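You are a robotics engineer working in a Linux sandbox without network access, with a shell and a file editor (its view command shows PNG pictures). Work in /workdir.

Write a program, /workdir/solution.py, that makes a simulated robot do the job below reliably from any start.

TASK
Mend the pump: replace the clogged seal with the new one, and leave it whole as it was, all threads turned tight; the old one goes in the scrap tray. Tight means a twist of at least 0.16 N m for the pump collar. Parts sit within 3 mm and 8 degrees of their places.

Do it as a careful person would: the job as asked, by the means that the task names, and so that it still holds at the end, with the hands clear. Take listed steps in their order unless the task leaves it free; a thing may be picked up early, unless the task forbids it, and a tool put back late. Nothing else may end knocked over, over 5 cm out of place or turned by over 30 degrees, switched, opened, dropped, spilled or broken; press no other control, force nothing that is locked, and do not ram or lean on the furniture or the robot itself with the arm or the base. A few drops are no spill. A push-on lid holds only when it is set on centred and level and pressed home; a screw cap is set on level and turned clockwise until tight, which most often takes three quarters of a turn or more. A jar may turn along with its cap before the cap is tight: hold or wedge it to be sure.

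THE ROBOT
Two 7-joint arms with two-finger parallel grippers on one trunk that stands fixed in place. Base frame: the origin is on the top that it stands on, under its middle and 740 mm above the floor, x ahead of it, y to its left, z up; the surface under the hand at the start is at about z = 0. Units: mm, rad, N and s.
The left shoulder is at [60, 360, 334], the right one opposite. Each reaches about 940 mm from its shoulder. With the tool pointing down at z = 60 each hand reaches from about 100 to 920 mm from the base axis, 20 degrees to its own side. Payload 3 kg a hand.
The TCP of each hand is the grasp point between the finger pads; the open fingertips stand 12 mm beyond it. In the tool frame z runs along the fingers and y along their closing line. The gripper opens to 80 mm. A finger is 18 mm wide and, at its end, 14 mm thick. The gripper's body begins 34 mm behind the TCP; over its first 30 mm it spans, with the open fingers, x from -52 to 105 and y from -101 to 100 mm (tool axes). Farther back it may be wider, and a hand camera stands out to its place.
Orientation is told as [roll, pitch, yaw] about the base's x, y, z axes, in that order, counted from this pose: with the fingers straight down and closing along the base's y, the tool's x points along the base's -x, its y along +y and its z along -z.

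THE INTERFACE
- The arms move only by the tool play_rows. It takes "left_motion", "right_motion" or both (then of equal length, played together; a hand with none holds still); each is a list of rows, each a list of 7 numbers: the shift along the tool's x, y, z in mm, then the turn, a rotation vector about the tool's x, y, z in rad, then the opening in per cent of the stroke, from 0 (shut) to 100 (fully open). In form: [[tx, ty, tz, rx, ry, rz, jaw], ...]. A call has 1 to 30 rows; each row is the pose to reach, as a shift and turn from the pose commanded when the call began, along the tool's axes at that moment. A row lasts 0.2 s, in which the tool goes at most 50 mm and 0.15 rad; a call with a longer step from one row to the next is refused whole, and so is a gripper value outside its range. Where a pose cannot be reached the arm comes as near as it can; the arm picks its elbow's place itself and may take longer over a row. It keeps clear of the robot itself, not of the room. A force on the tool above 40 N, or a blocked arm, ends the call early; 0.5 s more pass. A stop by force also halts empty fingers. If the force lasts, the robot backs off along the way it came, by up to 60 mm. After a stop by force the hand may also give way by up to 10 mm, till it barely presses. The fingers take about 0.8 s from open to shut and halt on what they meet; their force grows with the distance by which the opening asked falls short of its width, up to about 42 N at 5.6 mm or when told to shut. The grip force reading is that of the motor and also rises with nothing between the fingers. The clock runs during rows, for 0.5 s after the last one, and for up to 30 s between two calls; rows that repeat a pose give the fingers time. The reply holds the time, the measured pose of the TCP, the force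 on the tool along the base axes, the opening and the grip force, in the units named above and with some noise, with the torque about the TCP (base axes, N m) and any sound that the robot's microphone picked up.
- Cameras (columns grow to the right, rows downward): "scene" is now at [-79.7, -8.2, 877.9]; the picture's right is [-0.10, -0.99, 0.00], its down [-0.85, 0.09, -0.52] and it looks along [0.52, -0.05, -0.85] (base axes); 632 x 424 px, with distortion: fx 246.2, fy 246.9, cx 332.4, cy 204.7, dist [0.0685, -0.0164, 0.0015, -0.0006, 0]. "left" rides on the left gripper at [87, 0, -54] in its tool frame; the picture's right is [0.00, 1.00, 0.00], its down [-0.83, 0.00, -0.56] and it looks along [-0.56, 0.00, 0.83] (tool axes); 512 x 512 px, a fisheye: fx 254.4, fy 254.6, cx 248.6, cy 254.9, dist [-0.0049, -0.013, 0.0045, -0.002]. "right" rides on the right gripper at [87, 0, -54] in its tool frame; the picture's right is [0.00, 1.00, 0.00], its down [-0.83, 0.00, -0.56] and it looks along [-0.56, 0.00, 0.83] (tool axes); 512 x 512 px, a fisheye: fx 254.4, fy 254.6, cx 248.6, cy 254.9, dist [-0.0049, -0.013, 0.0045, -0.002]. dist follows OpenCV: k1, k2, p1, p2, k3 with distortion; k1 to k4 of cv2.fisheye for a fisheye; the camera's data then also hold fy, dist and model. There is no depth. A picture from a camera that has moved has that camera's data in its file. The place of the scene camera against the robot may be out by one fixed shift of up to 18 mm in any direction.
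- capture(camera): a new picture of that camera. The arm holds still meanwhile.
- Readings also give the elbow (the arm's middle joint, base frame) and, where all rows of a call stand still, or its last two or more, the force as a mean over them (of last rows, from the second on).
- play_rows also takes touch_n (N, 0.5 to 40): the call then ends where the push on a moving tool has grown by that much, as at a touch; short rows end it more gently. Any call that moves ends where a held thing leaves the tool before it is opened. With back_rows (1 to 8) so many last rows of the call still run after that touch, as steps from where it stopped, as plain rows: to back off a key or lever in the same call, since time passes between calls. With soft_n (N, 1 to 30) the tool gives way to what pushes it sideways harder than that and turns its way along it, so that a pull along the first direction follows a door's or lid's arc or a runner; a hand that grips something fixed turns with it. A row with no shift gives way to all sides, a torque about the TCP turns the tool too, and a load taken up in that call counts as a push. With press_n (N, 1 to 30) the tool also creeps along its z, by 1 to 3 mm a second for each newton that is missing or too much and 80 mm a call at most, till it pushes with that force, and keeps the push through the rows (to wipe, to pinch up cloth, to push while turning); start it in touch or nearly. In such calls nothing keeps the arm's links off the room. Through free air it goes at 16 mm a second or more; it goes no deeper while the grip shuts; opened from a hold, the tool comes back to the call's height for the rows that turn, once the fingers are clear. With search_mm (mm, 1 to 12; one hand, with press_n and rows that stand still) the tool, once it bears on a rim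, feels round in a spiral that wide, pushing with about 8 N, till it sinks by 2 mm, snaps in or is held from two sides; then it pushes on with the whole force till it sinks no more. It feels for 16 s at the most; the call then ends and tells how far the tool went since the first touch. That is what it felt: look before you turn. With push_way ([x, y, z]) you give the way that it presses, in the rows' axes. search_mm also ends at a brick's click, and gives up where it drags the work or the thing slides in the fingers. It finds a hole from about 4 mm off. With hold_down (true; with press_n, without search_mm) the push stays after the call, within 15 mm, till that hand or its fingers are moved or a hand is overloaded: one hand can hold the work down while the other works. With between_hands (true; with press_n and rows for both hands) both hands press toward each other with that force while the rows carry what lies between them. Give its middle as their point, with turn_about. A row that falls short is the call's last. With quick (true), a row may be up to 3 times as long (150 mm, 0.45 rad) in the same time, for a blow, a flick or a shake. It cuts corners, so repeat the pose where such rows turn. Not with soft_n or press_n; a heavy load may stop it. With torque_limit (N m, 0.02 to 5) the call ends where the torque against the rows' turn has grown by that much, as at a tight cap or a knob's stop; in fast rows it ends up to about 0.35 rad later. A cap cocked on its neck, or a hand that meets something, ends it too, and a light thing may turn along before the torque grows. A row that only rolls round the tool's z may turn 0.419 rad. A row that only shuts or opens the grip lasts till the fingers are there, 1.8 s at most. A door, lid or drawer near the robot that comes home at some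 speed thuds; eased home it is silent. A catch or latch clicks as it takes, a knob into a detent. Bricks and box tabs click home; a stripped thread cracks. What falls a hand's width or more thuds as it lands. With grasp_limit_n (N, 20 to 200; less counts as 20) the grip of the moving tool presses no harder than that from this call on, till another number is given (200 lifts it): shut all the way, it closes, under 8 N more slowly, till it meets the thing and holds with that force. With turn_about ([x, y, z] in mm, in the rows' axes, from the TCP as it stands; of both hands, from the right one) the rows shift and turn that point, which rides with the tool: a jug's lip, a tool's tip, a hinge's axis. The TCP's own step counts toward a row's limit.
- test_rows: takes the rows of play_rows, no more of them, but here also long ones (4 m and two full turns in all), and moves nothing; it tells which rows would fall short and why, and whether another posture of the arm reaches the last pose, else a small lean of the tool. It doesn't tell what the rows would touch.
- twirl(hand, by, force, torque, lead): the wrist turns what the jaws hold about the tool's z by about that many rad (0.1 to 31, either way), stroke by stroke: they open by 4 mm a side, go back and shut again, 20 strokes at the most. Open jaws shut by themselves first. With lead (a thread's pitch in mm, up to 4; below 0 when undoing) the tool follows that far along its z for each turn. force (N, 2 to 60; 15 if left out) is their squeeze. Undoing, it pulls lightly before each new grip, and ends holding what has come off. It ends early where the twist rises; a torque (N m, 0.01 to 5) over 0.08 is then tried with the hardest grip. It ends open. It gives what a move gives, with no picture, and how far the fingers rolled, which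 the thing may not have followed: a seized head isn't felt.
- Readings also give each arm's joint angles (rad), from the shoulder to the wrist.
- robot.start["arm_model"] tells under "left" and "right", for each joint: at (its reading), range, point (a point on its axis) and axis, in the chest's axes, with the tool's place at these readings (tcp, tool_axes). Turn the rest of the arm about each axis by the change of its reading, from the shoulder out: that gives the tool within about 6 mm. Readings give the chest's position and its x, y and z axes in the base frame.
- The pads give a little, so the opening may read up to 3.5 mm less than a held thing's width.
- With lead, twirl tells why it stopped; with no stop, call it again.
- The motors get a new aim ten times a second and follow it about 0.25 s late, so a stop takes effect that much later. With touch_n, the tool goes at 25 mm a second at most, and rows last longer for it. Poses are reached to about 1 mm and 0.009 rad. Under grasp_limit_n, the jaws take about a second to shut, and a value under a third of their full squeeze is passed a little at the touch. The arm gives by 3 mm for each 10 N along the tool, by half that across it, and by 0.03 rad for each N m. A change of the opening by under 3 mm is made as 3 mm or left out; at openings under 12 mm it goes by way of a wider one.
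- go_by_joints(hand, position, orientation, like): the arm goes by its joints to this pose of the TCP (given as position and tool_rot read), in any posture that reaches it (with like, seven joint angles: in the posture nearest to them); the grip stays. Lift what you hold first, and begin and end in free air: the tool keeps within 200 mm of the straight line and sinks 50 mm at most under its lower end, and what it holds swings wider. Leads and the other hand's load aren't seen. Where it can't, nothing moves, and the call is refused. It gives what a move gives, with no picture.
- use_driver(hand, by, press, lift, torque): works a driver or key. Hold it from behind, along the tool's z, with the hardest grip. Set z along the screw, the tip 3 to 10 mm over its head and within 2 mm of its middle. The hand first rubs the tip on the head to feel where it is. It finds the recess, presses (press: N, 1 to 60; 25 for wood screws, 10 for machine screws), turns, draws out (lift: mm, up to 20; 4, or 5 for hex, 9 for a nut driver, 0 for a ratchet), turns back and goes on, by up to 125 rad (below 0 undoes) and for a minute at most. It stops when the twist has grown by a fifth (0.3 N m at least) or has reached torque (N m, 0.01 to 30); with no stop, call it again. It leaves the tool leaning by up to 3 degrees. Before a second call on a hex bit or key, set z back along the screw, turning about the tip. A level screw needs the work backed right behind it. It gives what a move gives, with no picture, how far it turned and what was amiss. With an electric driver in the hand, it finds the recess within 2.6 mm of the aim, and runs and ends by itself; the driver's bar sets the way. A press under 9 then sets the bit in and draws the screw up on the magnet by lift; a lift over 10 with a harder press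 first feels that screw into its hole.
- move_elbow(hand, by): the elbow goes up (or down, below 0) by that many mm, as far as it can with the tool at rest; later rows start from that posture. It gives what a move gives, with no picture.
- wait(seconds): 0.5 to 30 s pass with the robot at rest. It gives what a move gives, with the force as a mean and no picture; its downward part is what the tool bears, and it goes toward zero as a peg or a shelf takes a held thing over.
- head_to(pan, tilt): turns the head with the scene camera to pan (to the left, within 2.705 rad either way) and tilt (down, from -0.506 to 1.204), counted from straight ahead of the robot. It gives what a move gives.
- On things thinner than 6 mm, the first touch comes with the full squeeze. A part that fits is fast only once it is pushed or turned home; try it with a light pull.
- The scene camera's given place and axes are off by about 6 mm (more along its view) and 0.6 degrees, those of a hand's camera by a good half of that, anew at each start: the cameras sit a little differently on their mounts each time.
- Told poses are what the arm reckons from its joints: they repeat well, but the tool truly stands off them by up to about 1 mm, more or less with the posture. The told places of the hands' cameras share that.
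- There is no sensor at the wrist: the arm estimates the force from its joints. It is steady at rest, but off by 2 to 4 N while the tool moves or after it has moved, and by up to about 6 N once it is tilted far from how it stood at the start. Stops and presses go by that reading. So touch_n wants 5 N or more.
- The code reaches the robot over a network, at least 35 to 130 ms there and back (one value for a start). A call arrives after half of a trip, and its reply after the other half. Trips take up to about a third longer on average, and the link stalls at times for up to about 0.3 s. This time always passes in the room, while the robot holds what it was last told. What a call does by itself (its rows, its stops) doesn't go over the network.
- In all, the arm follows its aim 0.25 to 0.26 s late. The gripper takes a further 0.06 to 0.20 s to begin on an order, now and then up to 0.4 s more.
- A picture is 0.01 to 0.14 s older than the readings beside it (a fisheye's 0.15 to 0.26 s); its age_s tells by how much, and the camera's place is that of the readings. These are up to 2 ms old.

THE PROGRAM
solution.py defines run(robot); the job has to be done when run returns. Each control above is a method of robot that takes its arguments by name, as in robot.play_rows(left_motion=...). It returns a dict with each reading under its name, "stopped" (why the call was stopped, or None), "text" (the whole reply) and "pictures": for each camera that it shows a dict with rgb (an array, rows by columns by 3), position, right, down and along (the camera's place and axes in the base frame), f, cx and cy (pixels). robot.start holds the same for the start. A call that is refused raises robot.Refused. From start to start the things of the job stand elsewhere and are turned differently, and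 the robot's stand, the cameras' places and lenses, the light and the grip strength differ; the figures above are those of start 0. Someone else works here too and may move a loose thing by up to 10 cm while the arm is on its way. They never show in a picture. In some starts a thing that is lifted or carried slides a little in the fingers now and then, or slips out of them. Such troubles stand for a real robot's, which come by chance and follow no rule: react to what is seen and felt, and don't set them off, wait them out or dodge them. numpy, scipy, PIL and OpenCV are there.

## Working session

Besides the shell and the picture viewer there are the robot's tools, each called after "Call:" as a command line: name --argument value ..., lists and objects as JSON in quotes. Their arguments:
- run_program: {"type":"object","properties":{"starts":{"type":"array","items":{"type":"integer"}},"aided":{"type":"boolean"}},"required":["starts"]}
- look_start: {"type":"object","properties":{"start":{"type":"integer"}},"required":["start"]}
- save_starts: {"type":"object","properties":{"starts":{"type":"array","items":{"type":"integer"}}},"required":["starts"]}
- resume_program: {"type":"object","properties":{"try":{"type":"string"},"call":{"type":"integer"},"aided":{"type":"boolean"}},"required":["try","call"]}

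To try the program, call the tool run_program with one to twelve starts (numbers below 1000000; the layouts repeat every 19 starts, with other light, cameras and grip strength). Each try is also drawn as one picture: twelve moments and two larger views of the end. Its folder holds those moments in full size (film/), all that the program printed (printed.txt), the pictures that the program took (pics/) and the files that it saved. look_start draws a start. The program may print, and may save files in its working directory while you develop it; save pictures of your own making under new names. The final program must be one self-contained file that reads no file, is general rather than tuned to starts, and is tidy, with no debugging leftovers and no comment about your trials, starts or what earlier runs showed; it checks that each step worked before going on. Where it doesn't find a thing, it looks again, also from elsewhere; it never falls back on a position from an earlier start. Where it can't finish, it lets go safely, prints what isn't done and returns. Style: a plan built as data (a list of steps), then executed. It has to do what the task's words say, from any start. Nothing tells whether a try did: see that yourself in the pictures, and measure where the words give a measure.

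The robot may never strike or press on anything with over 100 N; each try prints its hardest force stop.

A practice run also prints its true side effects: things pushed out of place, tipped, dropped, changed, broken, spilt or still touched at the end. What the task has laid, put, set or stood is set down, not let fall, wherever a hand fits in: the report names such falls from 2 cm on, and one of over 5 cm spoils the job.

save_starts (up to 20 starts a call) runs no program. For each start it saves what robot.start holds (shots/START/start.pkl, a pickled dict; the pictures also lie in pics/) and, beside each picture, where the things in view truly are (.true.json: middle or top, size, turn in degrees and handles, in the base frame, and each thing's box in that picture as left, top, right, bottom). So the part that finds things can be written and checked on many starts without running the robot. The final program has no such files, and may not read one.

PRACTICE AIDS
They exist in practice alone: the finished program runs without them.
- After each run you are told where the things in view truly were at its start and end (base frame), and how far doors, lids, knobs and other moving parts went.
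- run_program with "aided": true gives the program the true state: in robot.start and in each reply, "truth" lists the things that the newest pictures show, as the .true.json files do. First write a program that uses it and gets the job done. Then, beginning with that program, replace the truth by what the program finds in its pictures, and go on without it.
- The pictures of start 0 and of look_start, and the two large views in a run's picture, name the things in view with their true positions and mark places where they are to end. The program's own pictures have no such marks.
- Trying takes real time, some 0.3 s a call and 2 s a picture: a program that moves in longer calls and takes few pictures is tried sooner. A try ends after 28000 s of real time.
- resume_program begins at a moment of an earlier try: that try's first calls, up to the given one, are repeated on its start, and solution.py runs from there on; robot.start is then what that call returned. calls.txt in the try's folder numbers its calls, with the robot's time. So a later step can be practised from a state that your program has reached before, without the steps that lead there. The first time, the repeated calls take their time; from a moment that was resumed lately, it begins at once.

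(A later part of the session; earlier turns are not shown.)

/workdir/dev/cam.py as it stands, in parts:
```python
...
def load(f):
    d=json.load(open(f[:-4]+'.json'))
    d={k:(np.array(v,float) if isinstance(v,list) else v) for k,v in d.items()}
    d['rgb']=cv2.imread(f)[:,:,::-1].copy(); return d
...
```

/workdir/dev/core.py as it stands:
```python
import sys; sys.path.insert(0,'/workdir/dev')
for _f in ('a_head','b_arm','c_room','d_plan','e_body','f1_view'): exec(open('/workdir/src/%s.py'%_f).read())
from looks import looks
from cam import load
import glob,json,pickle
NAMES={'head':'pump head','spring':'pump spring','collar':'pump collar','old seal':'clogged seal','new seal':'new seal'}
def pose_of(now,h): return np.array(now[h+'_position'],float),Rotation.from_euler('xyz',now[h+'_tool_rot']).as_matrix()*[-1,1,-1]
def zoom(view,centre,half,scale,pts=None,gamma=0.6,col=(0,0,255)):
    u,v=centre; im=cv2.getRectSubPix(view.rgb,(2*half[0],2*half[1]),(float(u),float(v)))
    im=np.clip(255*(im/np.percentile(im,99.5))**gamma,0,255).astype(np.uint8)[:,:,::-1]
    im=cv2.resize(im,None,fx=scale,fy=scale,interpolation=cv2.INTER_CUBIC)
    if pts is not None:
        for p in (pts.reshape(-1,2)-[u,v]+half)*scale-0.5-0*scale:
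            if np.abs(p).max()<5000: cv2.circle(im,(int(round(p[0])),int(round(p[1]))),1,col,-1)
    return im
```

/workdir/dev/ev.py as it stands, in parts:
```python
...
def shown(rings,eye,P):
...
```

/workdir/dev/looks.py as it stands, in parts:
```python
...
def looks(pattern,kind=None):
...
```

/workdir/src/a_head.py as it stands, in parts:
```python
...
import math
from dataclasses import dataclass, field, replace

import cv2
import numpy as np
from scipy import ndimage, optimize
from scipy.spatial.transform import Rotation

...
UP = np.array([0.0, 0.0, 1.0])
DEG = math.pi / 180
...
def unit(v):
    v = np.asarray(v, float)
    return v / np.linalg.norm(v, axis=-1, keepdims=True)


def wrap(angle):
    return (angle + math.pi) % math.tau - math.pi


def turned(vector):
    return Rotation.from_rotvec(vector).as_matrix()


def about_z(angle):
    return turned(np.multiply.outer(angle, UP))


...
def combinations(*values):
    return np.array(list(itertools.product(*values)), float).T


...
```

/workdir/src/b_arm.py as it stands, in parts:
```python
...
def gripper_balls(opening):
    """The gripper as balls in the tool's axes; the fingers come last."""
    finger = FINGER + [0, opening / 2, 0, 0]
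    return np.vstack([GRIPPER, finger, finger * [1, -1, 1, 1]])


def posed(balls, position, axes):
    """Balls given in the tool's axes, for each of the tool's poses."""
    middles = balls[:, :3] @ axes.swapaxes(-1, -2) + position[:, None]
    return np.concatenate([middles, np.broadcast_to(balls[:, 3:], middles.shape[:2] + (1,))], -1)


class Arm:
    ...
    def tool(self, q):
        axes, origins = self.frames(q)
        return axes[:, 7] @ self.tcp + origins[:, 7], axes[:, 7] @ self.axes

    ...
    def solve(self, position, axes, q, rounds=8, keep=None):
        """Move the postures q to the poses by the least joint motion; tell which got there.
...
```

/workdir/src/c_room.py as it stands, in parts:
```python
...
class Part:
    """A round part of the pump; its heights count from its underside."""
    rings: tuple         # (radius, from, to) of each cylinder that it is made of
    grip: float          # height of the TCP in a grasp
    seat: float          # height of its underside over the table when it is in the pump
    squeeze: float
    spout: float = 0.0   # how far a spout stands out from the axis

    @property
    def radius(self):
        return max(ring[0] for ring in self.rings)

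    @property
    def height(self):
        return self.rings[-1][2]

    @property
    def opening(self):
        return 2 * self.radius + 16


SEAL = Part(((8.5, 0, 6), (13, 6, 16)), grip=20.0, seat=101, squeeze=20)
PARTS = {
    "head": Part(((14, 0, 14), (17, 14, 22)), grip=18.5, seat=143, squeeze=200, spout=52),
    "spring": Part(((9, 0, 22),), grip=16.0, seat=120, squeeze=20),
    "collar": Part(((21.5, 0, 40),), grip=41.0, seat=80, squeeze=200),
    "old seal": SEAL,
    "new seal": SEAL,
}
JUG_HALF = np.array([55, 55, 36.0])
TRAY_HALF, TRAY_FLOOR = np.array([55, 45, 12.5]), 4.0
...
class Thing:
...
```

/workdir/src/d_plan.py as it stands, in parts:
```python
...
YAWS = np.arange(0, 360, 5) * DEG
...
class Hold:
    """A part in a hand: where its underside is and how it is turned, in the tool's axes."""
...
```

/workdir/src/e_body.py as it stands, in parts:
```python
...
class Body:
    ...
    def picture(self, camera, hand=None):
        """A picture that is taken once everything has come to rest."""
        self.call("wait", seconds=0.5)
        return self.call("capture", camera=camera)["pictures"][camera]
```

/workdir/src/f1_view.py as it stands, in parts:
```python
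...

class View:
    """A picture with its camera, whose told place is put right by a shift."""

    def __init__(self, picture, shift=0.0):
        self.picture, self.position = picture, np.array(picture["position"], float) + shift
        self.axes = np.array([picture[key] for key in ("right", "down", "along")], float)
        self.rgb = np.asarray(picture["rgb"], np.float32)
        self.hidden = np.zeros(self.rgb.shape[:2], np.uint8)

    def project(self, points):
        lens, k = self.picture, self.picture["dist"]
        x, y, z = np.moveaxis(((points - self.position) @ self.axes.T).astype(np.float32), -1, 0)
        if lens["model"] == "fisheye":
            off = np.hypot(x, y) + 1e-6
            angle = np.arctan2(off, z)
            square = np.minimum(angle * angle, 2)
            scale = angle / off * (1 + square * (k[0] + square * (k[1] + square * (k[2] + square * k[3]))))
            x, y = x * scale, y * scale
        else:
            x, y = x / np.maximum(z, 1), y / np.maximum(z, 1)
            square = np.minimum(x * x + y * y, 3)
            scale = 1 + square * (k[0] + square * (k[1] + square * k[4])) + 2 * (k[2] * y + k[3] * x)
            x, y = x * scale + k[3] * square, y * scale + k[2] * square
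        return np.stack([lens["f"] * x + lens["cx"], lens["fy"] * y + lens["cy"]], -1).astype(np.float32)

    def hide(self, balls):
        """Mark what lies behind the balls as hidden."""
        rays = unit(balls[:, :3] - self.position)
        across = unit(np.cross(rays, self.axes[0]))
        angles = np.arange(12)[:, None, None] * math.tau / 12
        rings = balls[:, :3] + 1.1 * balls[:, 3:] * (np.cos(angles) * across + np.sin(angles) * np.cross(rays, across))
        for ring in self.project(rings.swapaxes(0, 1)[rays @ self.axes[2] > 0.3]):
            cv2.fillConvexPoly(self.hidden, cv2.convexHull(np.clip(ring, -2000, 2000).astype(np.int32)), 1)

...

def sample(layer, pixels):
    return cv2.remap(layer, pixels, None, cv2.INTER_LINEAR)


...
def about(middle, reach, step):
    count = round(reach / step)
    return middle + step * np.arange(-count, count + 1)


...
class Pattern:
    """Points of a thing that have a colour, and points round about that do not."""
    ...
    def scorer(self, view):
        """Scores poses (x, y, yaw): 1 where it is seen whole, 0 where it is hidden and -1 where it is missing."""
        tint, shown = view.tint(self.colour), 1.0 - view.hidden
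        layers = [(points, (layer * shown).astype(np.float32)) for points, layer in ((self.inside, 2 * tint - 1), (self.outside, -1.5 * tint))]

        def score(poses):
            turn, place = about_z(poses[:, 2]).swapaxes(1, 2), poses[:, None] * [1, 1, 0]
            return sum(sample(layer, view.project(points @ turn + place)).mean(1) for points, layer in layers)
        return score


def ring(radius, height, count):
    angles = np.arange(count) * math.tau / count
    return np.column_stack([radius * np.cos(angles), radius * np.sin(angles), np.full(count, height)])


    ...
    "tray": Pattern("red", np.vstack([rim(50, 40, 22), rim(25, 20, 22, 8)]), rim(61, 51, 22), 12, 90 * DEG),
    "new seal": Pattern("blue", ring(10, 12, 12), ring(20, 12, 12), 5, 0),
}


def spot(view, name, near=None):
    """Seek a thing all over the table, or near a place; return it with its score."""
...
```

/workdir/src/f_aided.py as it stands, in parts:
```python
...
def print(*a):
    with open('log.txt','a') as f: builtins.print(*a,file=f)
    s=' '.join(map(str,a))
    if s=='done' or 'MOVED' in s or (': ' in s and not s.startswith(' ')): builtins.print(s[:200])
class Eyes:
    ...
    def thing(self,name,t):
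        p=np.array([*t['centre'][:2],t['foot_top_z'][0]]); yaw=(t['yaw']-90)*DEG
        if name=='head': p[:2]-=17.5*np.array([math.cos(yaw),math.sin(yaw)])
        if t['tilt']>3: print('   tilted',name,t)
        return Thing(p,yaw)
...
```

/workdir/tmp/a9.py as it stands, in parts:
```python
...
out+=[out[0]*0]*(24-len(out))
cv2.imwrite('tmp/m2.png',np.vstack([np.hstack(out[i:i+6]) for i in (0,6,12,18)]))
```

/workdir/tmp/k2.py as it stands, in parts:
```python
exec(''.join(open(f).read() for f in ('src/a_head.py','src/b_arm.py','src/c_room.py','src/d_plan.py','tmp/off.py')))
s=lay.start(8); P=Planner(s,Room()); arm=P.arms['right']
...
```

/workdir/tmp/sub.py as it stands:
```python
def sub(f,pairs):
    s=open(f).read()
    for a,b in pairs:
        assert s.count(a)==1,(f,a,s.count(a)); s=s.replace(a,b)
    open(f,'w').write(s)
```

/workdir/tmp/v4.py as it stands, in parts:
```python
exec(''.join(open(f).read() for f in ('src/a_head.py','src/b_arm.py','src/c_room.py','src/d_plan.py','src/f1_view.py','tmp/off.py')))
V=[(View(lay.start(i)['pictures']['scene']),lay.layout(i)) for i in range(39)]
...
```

```bash
cd /workdir; export OMP_NUM_THREADS=1; cp -r src tmp/src_ctx4; python3 - <<'E'
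exec(open('tmp/sub.py').read())
sub('src/a_head.py',[("from dataclasses import dataclass, field, replace\n","from dataclasses import dataclass, field, replace\nfrom functools import cached_property\n"),
("from scipy import ndimage, optimize\n","")])
sub('src/c_room.py',[
('''    rings: tuple         # (radius, from, to) of each cylinder that it is made of''','''    rings: tuple         # (radius, from, to) of each cylinder that it is made of, and of circles on its top'''),
("SEAL = Part(((8.5, 0, 6), (13, 6, 16)),","SEAL = Part(((8.5, 0, 6), (13, 6, 16), (5.3, 16, 16)),"),
("((14, 0, 14), (17, 14, 22))","((14.2, 0, 16), (17.2, 16, 19.5), (15.4, 22, 22))"),
("Part(((21.5, 0, 40),)","Part(((22, 0, 40), (5.5, 40, 40))"),
("JUG_HALF = np","BARREL = ((17.5, 84, 92.5), (12, 92.5, 107), (5, 107, 143), (2.8, 152, 152))    # with the neck and the plunger\nJUG_HALF = np"),
])
s=open('src/f1_view.py').read()
a=s.index('class View:'); b=s.index('    def project')
s=s[:a]+'''class View:
    """A picture with its camera."""

    def __init__(self, picture):
        self.picture, self.position = picture, np.array(picture["position"], float)
        self.axes = np.array([picture[key] for key in ("right", "down", "along")], float)
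        self.rgb = np.asarray(picture["rgb"], np.float32)
        rows, columns = np.indices(self.rgb.shape[:2])
        off = np.hypot(columns - picture["cx"], rows - picture["cy"]) / picture["f"]
        self.shown = np.float32(off < (1.05 if picture["model"] == "fisheye" else np.inf))

'''+s[b:]
a=s.index('    def hide'); b=s.index('def sample')
s=s[:a]+'''    def hide(self, points):
        """Disregard the part of the picture that the points span."""
        cv2.fillConvexPoly(self.shown, cv2.convexHull(np.clip(self.project(points), -2000, 2000).astype(np.int32)), 0)

    def hide_balls(self, balls):
        balls = balls[(balls[:, :3] - self.position) @ self.axes[2] > balls[:, 3]]
        rays = unit(balls[:, :3] - self.position)
        across = unit(np.cross(rays, self.axes[0]))
        for ball, axes in zip(balls, np.stack([across, np.cross(rays, across), rays], 1)):
            self.hide(ball[:3] + ring(1.1 * ball[3], 0, 12) @ axes)

    def tint(self, colour):
        """For each pixel, how surely it has that colour, or a fine grain, from 0 to 1."""
        if colour == "grain":
            grey = self.rgb.mean(-1)
            grain = cv2.GaussianBlur(np.abs(cv2.Laplacian(cv2.GaussianBlur(grey, (0, 0), 0.9), -1)), (0, 0), 1.2)
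            noise = np.median(grain[self.shown > 0])
            return np.clip((grain - 1.3 * noise) / (noise + 0.004 * grey), 0, 1)
        channel, low, high = TINTS[colour]
        rgb = cv2.GaussianBlur(self.rgb, (0, 0), 0.6)
        lit = rgb[rgb.sum(-1) > 120][::5]
        rgb = rgb / np.median(lit / lit.mean(1, keepdims=True), axis=0)
        excess = (rgb[..., channel] - np.delete(rgb, channel, -1).max(-1)) / (rgb.sum(-1) + 30)
        return np.clip((excess - low) / (high - low), 0, 1)

    @cached_property
    def edges(self):
        """For each pixel, how clear an edge it is on, as a vector at twice the angle of the edge's normal."""
        rgb = cv2.GaussianBlur(self.rgb, (0, 0), 0.9)
        square = (cv2.Sobel(rgb, -1, 1, 0, ksize=1) + 1j * cv2.Sobel(rgb, -1, 0, 1, ksize=1)) ** 2
        power = np.abs(square).sum(-1)
        noise = np.percentile(power[self.shown > 0], 30)
        edges = self.shown * square.sum(-1) / (0.4 * power + cv2.GaussianBlur(power, (0, 0), 3) + 4 * noise + 1)
        return np.dstack([edges.real, edges.imag]).astype(np.float32)

    def normals(self, lines):
        """The pixels of lines (points, each followed by its direction) and the normals there."""
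        pixels = self.project(lines[..., :3])
        return pixels, unit(self.project(lines[..., :3] + lines[..., 3:]) - pixels + 1e-6)[..., ::-1] * np.float32([1, -1])

    def clarity(self, pixels, normals):
        edges, (x, y) = sample(self.edges, pixels), np.moveaxis(normals, -1, 0)
        return edges[..., 0] * (x * x - y * y) + edges[..., 1] * 2 * x * y

    def match(self, lines):
        """How well the lines lie on edges, as far as they show: about 1 at best."""
        pixels, normals = self.normals(lines[None])
        return self.clarity(pixels, normals).sum() / max(sample(self.shown, pixels).sum(), len(lines) / 2, 1)

    def slide(self, lines, reach):
        """The shift, within the reach along each axis, that brings the lines on the clearest edges."""
        shifts, normals = combinations(*(about(0, far, 1.2) for far in reach)).T, self.normals(lines)[1]
        return shifts[np.argmax(self.clarity(self.project(lines[:, :3] + shifts[:, None]), normals).sum(1))]

    def settle(self, lines, pivot, spread):
        """The small shift and turn about the pivot that fit the lines to the edges; spread tells how far they may go."""
        numbers, nudges = np.zeros(6), np.vstack([np.zeros(6), 0.1 * np.eye(6)])
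        for reach in (2, 2, 1.5, 1.5, 1.2, 1.2, 1.2, 1.2):
            moves, offsets = (numbers + nudges) * spread, reach * np.linspace(-2, 2, 17)
            pixels, normals = self.normals(carried(lines - np.r_[pivot, 0, 0, 0], pivot + moves[:, :3], turned(moves[:, 3:])))
            across = self.clarity(pixels[0][:, None] + np.float32(offsets)[:, None] * normals[0][:, None], normals[0][:, None])
            votes = np.maximum(across, 0) ** 3 * np.exp(-0.5 * (offsets / reach) ** 2)
            misses, weights = votes @ offsets / (votes.sum(1) + 1e-9), np.minimum(votes.max(1), 1)
            slopes = ((pixels[1:] - pixels[0]) * normals[0]).sum(-1) / 0.1
            numbers += np.linalg.solve(slopes * weights @ slopes.T + np.eye(6), slopes * weights @ misses - numbers)
        move = numbers * spread
        return move[:3], turned(move[3:])


TINTS = {"red": (0, 0.1, 0.3), "green": (1, 0.015, 0.06), "blue": (2, 0.04, 0.14)}


'''+s[b:]
s=s.replace("tint, shown = view.tint(self.colour), 1.0 - view.hidden\n        layers = [(points, (layer * shown)","tint = view.tint(self.colour)\n        layers = [(points, (layer * view.shown)")
s=s.replace('''    "new seal": Pattern("blue", ring(10, 12, 12), ring(20, 12, 12), 5, 0),
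''','''    "new seal": Pattern("blue", ring(10, 12, 12), ring(20, 12, 12), 5, 0),
    "spring": Pattern("grain", np.vstack([ring(8.5, up, 12) for up in (0, 7, 15, 22)]), ring(24, 11, 24), 3, 0),
''')
s+='''# ------------------------------------------------------------------ things as outlines

def stroke(start, end, pitch=3.0):
    """A straight edge as lines: points along it, each followed by its direction."""
    way = np.subtract(end, start)
    count = math.ceil(np.linalg.norm(way) / pitch)
    return np.hstack([start + np.outer((np.arange(count) + 0.5) / count, way), np.tile(unit(way), (count, 1))])


def carried(lines, place, axes):
    """Lines given in a thing's own axes, for one pose of it or for several."""
    axes = axes.swapaxes(-1, -2)
    return np.concatenate([lines[:, :3] @ axes + place[..., None, :], lines[:, 3:] @ axes], -1)


def outline(rings, eye, others=()):
    """The edges of upright cylinders that show from the eye, past one another and past the others."""
    lines, away, bearing = [], math.hypot(*eye[:2]), math.atan2(eye[1], eye[0])
    for radius, low, high in rings:
        around = ring(1, 0, int(3 * radius) + 6)
        lines += [np.hstack([radius * around + height * UP, np.cross(UP, around)]) for height in {low, high}]
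        for side in (-1, 1) if high > low and away > radius else ():
            foot = about_z(bearing + side * math.acos(radius / away)) @ [radius, 0, 0]
            lines.append(stroke(foot + low * UP, foot + high * UP))
    lines = np.vstack(lines)
    for radius, low, high in (*rings, *others):
        points, way = lines[:, :3], eye - lines[:, :3]
        enter, leave = np.sort((np.array([[low + 0.1], [high - 0.1]]) - points[:, 2]) / way[:, 2], 0).clip(0, 1)
        nearest = np.clip(-(points * way)[:, :2].sum(1) / (way[:, :2] ** 2).sum(1), enter, leave)
        inside = np.linalg.norm((points + nearest[:, None] * way)[:, :2], axis=1) < radius - 0.1
        lines = lines[~(inside & (leave > enter) & (high > low))]
    return lines


def spout_outline(part, eye):
    """The edges of the head's spout that show from the eye."""
    edges = [(side, 18.5) for side in (-4.6, 4.6)] + [(math.copysign(4.6, eye[1]), 11.5)] * (abs(eye[1]) > 25)
    return np.vstack([stroke((part.radius + 4, y, z), (part.spout - 2, y, z), 2) for y, z in edges]
                     + [stroke((part.spout, -4, 18.5), (part.spout, 4, 18.5), 2)])


def part_outline(part, place, axes, view):
    eye = (view.position - place) @ axes
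    return carried(np.vstack([outline(part.rings, eye)] + [spout_outline(part, eye)] * bool(part.spout)), place, axes)


def pad_outline(opening):
    """The edges of the finger pads as a hand's camera sees them, in the tool's axes."""
    corners = np.array([(9, 0.3, 8.8), (9, 9.7, 9), (9, 9.9, -5.5), (-9, 8.9, -6.1), (-9, 0.6, -6), (-9, 0.5, -1.5)])
    lines = np.vstack([stroke(a, b, 1.3) for a, b in zip(corners, corners[1:])]) + [0, opening / 2, 0, 0, 0, 0]
    return np.vstack([lines, lines * [1, -1, 1, 1, -1, 1]])


def sight(view, name, thing, reach):
    """Seek an upright part round the given place by its outline; return it with its score."""
    part, yaw = PARTS[name], thing.yaw
    lines = carried(outline(part.rings, view.position - thing.place), thing.place, np.eye(3))
    place = thing.place + view.slide(lines, (reach, reach, 0))
    if part.spout:
        yaw = max(YAWS, key=lambda yaw: view.match(carried(spout_outline(part, (view.position - place) @ about_z(yaw)), place, about_z(yaw))))
    shift, turn = view.settle(part_outline(part, place, about_z(yaw), view), place, (2, 2, 0, 0, 0, 0.05 * bool(part.spout)))
    found = Thing(place + shift, yaw + math.atan2(turn[1, 0], turn[0, 0]))
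    return found, view.match(part_outline(part, found.place, about_z(found.yaw), view))


'''
open('src/f1_view.py','w').write(s)
E
cat > dev/ev2.py <<'E'
exec(open('/workdir/dev/core.py').read())
np.set_printoptions(suppress=True,linewidth=200,precision=2)
import time
def calibrate(pic,p,R,w):
    view=View(pic); view.position,view.axes=(view.position-p)@R,view.axes@R
    lines=pad_outline(w); shift=view.slide(lines,(12,8,15)); view.position=view.position-shift
    for _ in range(2):
        shift,turn=view.settle(lines,view.position,(3,2,4,.006,.006,.006))
        view.position,view.axes=view.position-shift@turn,view.axes@turn
    return view.position,view.axes,view.match(lines)
_m={}
def mount(l):
    k=l['run'],l['cam']
    if k not in _m:
        f=[f for f in looks(l['run'],['fingers']) if f['cam']==l['cam']]
        _m[k]=f and calibrate(load(f[0]['file']),*pose_of(f[0]['now'],k[1]),f[0]['now'][k[1]+'_gripper_width'])
    return _m[k]
def hold_of(l):
    w=l['what']; h=w[1:] if w[0]=='held' else w[1] if w[0]=='pump' else None
    return h and Hold(h[0],l['cam'],np.array(h[1]),np.array(h[2]))
def handview(l,hide_held=True):
    v=View(load(l['file'])); p,R=pose_of(l['now'],l['cam']); m=mount(l); v.position,v.axes=p+R@m[0],m[1]@R.T; v.tool=p,R
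    v.hide_balls(posed(gripper_balls(l['now'][l['cam']+'_gripper_width']),p[None],R[None])[0])
    h=hold_of(l)
    if h and hide_held:
        part=PARTS[h.name]; v.hide(np.vstack([ring(part.radius+1,z,16) for z in (-3,part.height)])@(R@h.axes).T+p+R@h.place)
    return v
def truth_thing(l,name):
    t=l['T'][NAMES[name]]; p=np.array([*t['centre'][:2],t['foot_top_z'][0]]); yaw=(t['yaw']-90)*DEG
    if name=='head': p[:2]-=17.5*np.array([math.cos(yaw),math.sin(yaw)])
    return Thing(p,yaw)
def truth_axis(l):
    T=l['T']; t=T.get('green paint jug') or T.get('pump barrel') or T.get('pump plunger'); return np.array([*t['centre'][:2],0.]),(t['yaw']+90)*DEG
E
cat > tmp/b1.py <<'E'
exec(open('dev/ev2.py').read())
T=np.load('tmp/T6.npy'); t0=time.time()
D=[]
for l,t in zip(looks('02[0-3]*',['fingers']),T):
    m=mount(l); D.append([*(m[0]-[86.7,0,-54]-t[:3]),m[2]])
print(np.mean(D,0),np.std(D,0),np.min(D,0),np.max(D,0),time.time()-t0)
L=[l for l in looks('02[0-3]*',['part']) if mount(l)]
for name in ('new seal','collar','head','spring'):
    E=[]; t0=time.time()
    for l in L:
        if l['what'][1]!=name: continue
        t=truth_thing(l,name); v=handview(l); guess=Thing(np.array(l['what'][2]),l['what'][3])
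        if name=='spring': f,s=spot(v,name,guess.place); c=[(f,s)]
        else:
            c=[sight(v,name,Thing(guess.place+[x,y,0],guess.yaw),25) for x in about(0,100,50) for y in about(0,100,50)]
            f,s=max(c,key=lambda a:a[1])
        s2=max([a[1] for a in c if np.linalg.norm(a[0].place-t.place)>6],default=0)
        E.append([*((f.place-t.place)@v.tool[1])[:2],wrap(f.yaw-t.yaw)/DEG*(name=='head'),s,s2])
    E=np.array(E); print(name,len(E),E.mean(0),E.std(0),E.min(0),E.max(0),(time.time()-t0)/len(E))
v=handview(L[5]); cv2.imwrite('tmp/m1.png',np.hstack([(v.rgb*(0.4+0.6*v.shown[...,None])*1.5).clip(0,255)[:,:,::-1],np.dstack([v.tint('grain')*255]*3)]))
E
python3 tmp/b1.py
```

```text
Traceback (most recent call last):
  File "/workdir/tmp/b1.py", line 5, in <module>
    m=mount(l); D.append([*(m[0]-[86.7,0,-54]-t[:3]),m[2]])
  File "<string>", line 16, in mount
  File "<string>", line 8, in calibrate
  File "<string>", line 90, in settle
  File "<string>", line 71, in clarity
  File "<string>", line 103, in sample
cv2.error: OpenCV(4.12.0) /io/opencv/modules/imgproc/src/imgwarp.cpp:1821: error: (-215:Assertion failed) ((map1.type() == CV_32FC2 || map1.type() == CV_16SC2) && map2.empty()) || (map1.type() == CV_32FC1 && map2.type() == CV_32FC1) in function 'remap'
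```

View /workdir/tmp/m1.png

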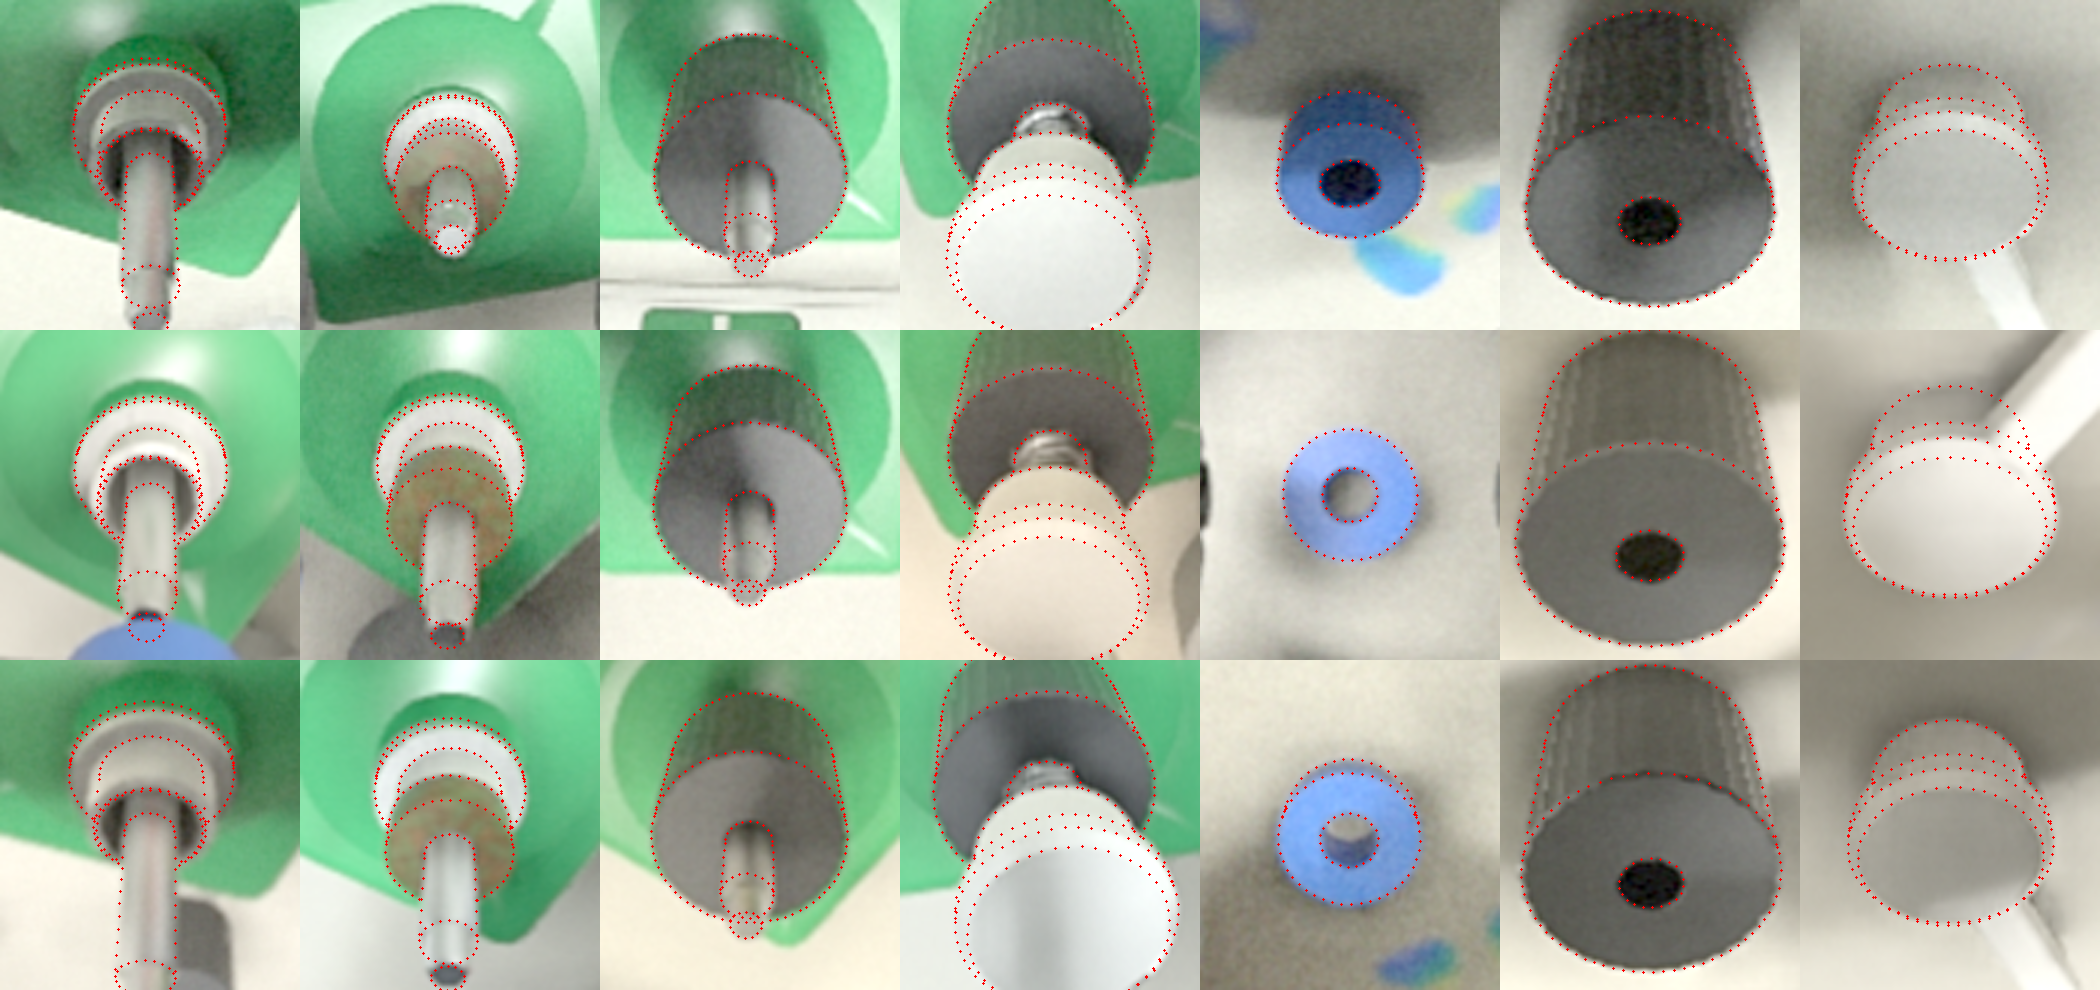

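```bash
cd /workdir; export OMP_NUM_THREADS=1; python3 - <<'E'
exec(open('tmp/sub.py').read())
sub('src/f1_view.py',[("cv2.remap(layer, pixels, None","cv2.remap(layer, np.float32(pixels), None"),("np.float32(offsets)[:, None]","offsets[:, None]"),
(" + lens[\"cy\"]], -1).astype(np.float32)"," + lens[\"cy\"]], -1)"),("[..., ::-1] * np.float32([1, -1])","[..., ::-1] * [1, -1]")])
sub('src/c_room.py',[("((17.5, 84, 92.5), (12, 92.5, 107), (5, 107, 143), (2.8, 152, 152))    # with the neck and the plunger","((17.5, 92.5, 92.5), (12, 92.5, 107), (5, 100, 143), (2.8, 152, 152))    # flange, tube, plunger and its tip")])
E
python3 tmp/b1.py
```

```text
[0.02 0.1  0.01 1.28] [0.05 0.2  0.09 0.05] [-0.12 -0.27 -0.2   1.16] [0.12 0.51 0.22 1.36] 3.213019609451294Traceback (most recent call last):
  File "/workdir/tmp/b1.py", line 15, in <module>
    c=[sight(v,name,Thing(guess.place+[x,y,0],guess.yaw),25) for x in about(0,100,50) for y in about(0,100,50)]
       ~~~~~^^^^^^^^^^^^^^^^^^^^^^^^^^^^^^^^^^^^^^^^^^^^^^^^
  File "<string>", line 256, in sight
  File "<string>", line 239, in part_outline
  File "<string>", line 232, in spout_outline
TypeError: can't multiply sequence by non-int of type 'numpy.bool'
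```

View /workdir/tmp/m1.png

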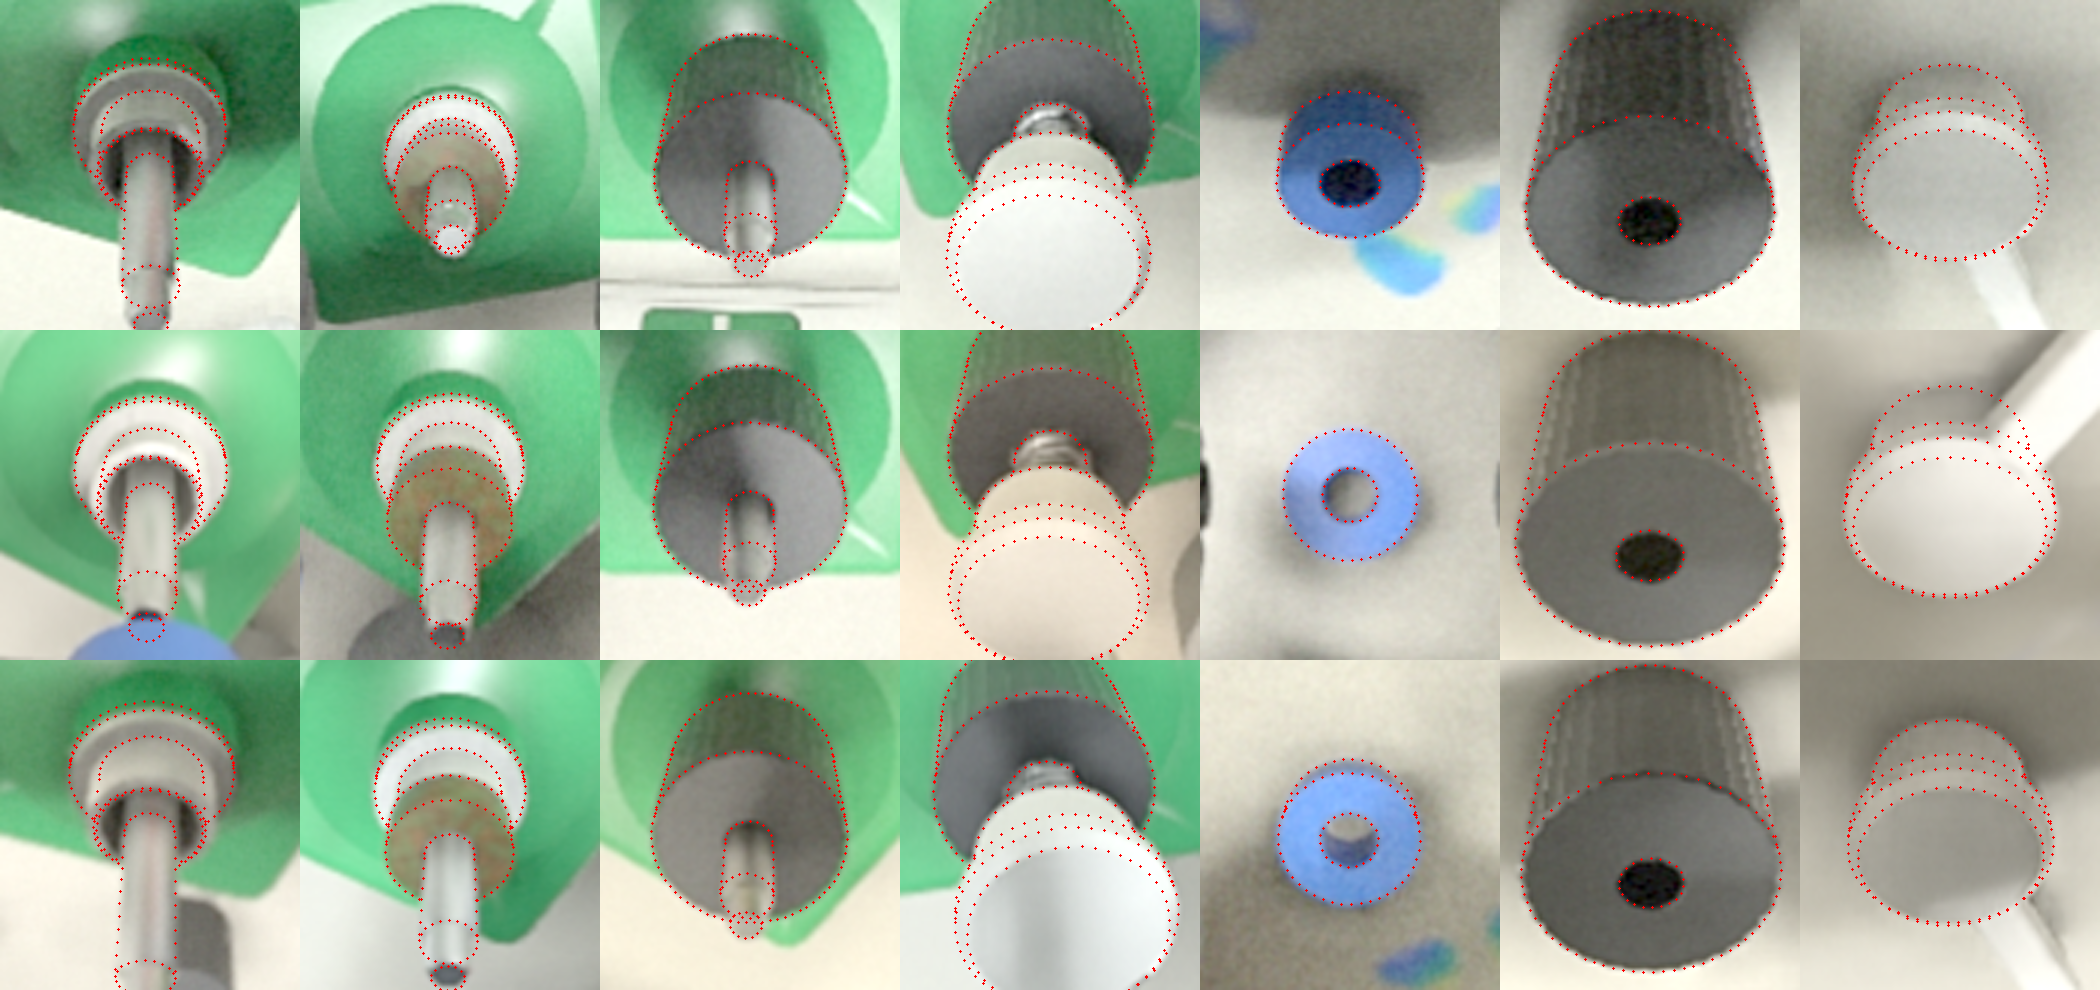

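```bash
cd /workdir; export OMP_NUM_THREADS=1; python3 - <<'E'
exec(open('tmp/sub.py').read())
sub('src/f1_view.py',[("* (abs(eye[1]) > 25)","* int(abs(eye[1]) > 25)")])
E
python3 tmp/b1.py
```

```text
[0.02 0.1  0.01 1.28] [0.05 0.2  0.09 0.05] [-0.12 -0.27 -0.2   1.16] [0.12 0.51 0.22 1.36] 3.127004623413086
new seal 19 [ 0.08 -0.23  0.    1.05  0.55] [0.5  0.57 0.   0.1  0.2 ] [-0.89 -1.55  0.    0.83  0.25] [0.91 0.69 0.   1.18 0.87] 0.2987076106824373
collar 19 [ 0.25 -0.06  0.    0.93  0.42] [0.63 0.5  0.   0.07 0.08] [-0.65 -1.24 -0.    0.83  0.24] [ 1.35  0.76 -0.    1.04  0.52] 0.38626209058259664
head 16 [-0.31 -0.07  0.64  0.72  0.34] [ 0.6   0.35 24.41  0.1   0.05] [ -1.09  -0.74 -62.33   0.53   0.28] [ 1.56  0.39 74.93  0.9   0.44] 0.7317990511655807
spring 16 [-0.43  0.45  0.    0.93  0.  ] [1.22 0.66 0.   0.06 0.  ] [-2.35 -1.39  0.    0.79  0.  ] [2.65 1.58 0.   0.99 0.  ] 0.050172507762908936[ WARN:0@28.861] global loadsave.cpp:1063 imwrite_ Unsupported depth image for selected encoder is fallbacked to CV_8U.
```

```bash
cd /workdir; export OMP_NUM_THREADS=1; cat > tmp/b2.py <<'E'
exec(open('dev/ev2.py').read())
L=[l for l in looks('02[0-3]*',['part']) if mount(l)]
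out=[]
for l in L:
    name=l['what'][1]
    if name!='head': continue
    t=truth_thing(l,name); v=handview(l); guess=Thing(np.array(l['what'][2]),l['what'][3])
    f,s=sight(v,name,guess,25)
    print(l['file'][-32:],((f.place-t.place)@v.tool[1])[:2],round(wrap(f.yaw-t.yaw)/DEG,1),round(wrap(guess.yaw-t.yaw)/DEG,1),round(s,2))
    out.append(zoom(v,v.project(t.place+about_z(t.yaw)@[18,0,12]),(70,70),3,v.project(part_outline(PARTS[name],f.place,about_z(f.yaw),v)[:,:3]),gamma=0.8))
cv2.imwrite('tmp/m2.png',np.vstack([np.hstack(out[i:i+4]) for i in (0,4,8,12)]))
out=[]
for l in L:
    name=l['what'][1]
    if name!='spring': continue
    t=truth_thing(l,name); v=handview(l); f,s=spot(v,name,t.place); e=((f.place-t.place)@v.tool[1])[:2]
    c=v.project(t.place+11*UP); a=zoom(v,c,(40,40),3,v.project(part_outline(PARTS[name],f.place,np.eye(3),v)[::2,:3]),gamma=0.8); cv2.putText(a,str(e),(3,15),0,0.5,(0,0,255),1)
    v.rgb=np.dstack([v.tint('grain')*255]*3).astype(np.float32); out.append(np.hstack([a,zoom(v,c,(40,40),3,gamma=1)]))
cv2.imwrite('tmp/m3.png',np.vstack([np.hstack(out[i:i+4]) for i in (0,4,8,12)]))
E
python3 tmp/b2.py
```

```text
uns/020_start1/pics/323_left.png [-0.47  0.24] 0.7 -1.1 0.82
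uns/020_start3/pics/341_left.png [-0.52 -0.38] 0.5 0.1 0.9
s/022_start13/pics/315_right.png [0.06 0.09] -0.0 -1.0 0.73
ns/022_start4/pics/401_right.png [ 0.01 -0.1 ] -1.6 -0.8 0.72
ns/022_start5/pics/303_right.png [-1.09  0.39] -1.1 -1.9 0.62
ns/022_start6/pics/401_right.png [-0.37  0.03] -0.9 0.0 0.83
ns/022_start7/pics/358_right.png [-0.7   0.37] -62.3 0.9 0.66
ns/022_start9/pics/347_right.png [-0.55 -0.03] -0.8 -1.0 0.79
/023_start103/pics/305_right.png [ 1.56 -0.61] -1.2 -0.2 0.69
/023_start106/pics/289_right.png [-0.58 -0.02] -0.7 -2.1 0.53
/023_start107/pics/317_right.png [-0.49 -0.57] 74.9 -1.9 0.79
/023_start109/pics/313_right.png [-0.36  0.03] -0.9 -2.1 0.67
/023_start111/pics/296_right.png [-0.47 -0.33] -1.0 -0.9 0.68
/023_start113/pics/289_right.png [0.45 0.39] -0.9 -0.2 0.72
/023_start114/pics/318_right.png [-0.53  0.19] 5.7 -1.8 0.53
s/023_start115/pics/328_left.png [-0.89 -0.74] -0.1 -2.9 0.78
```

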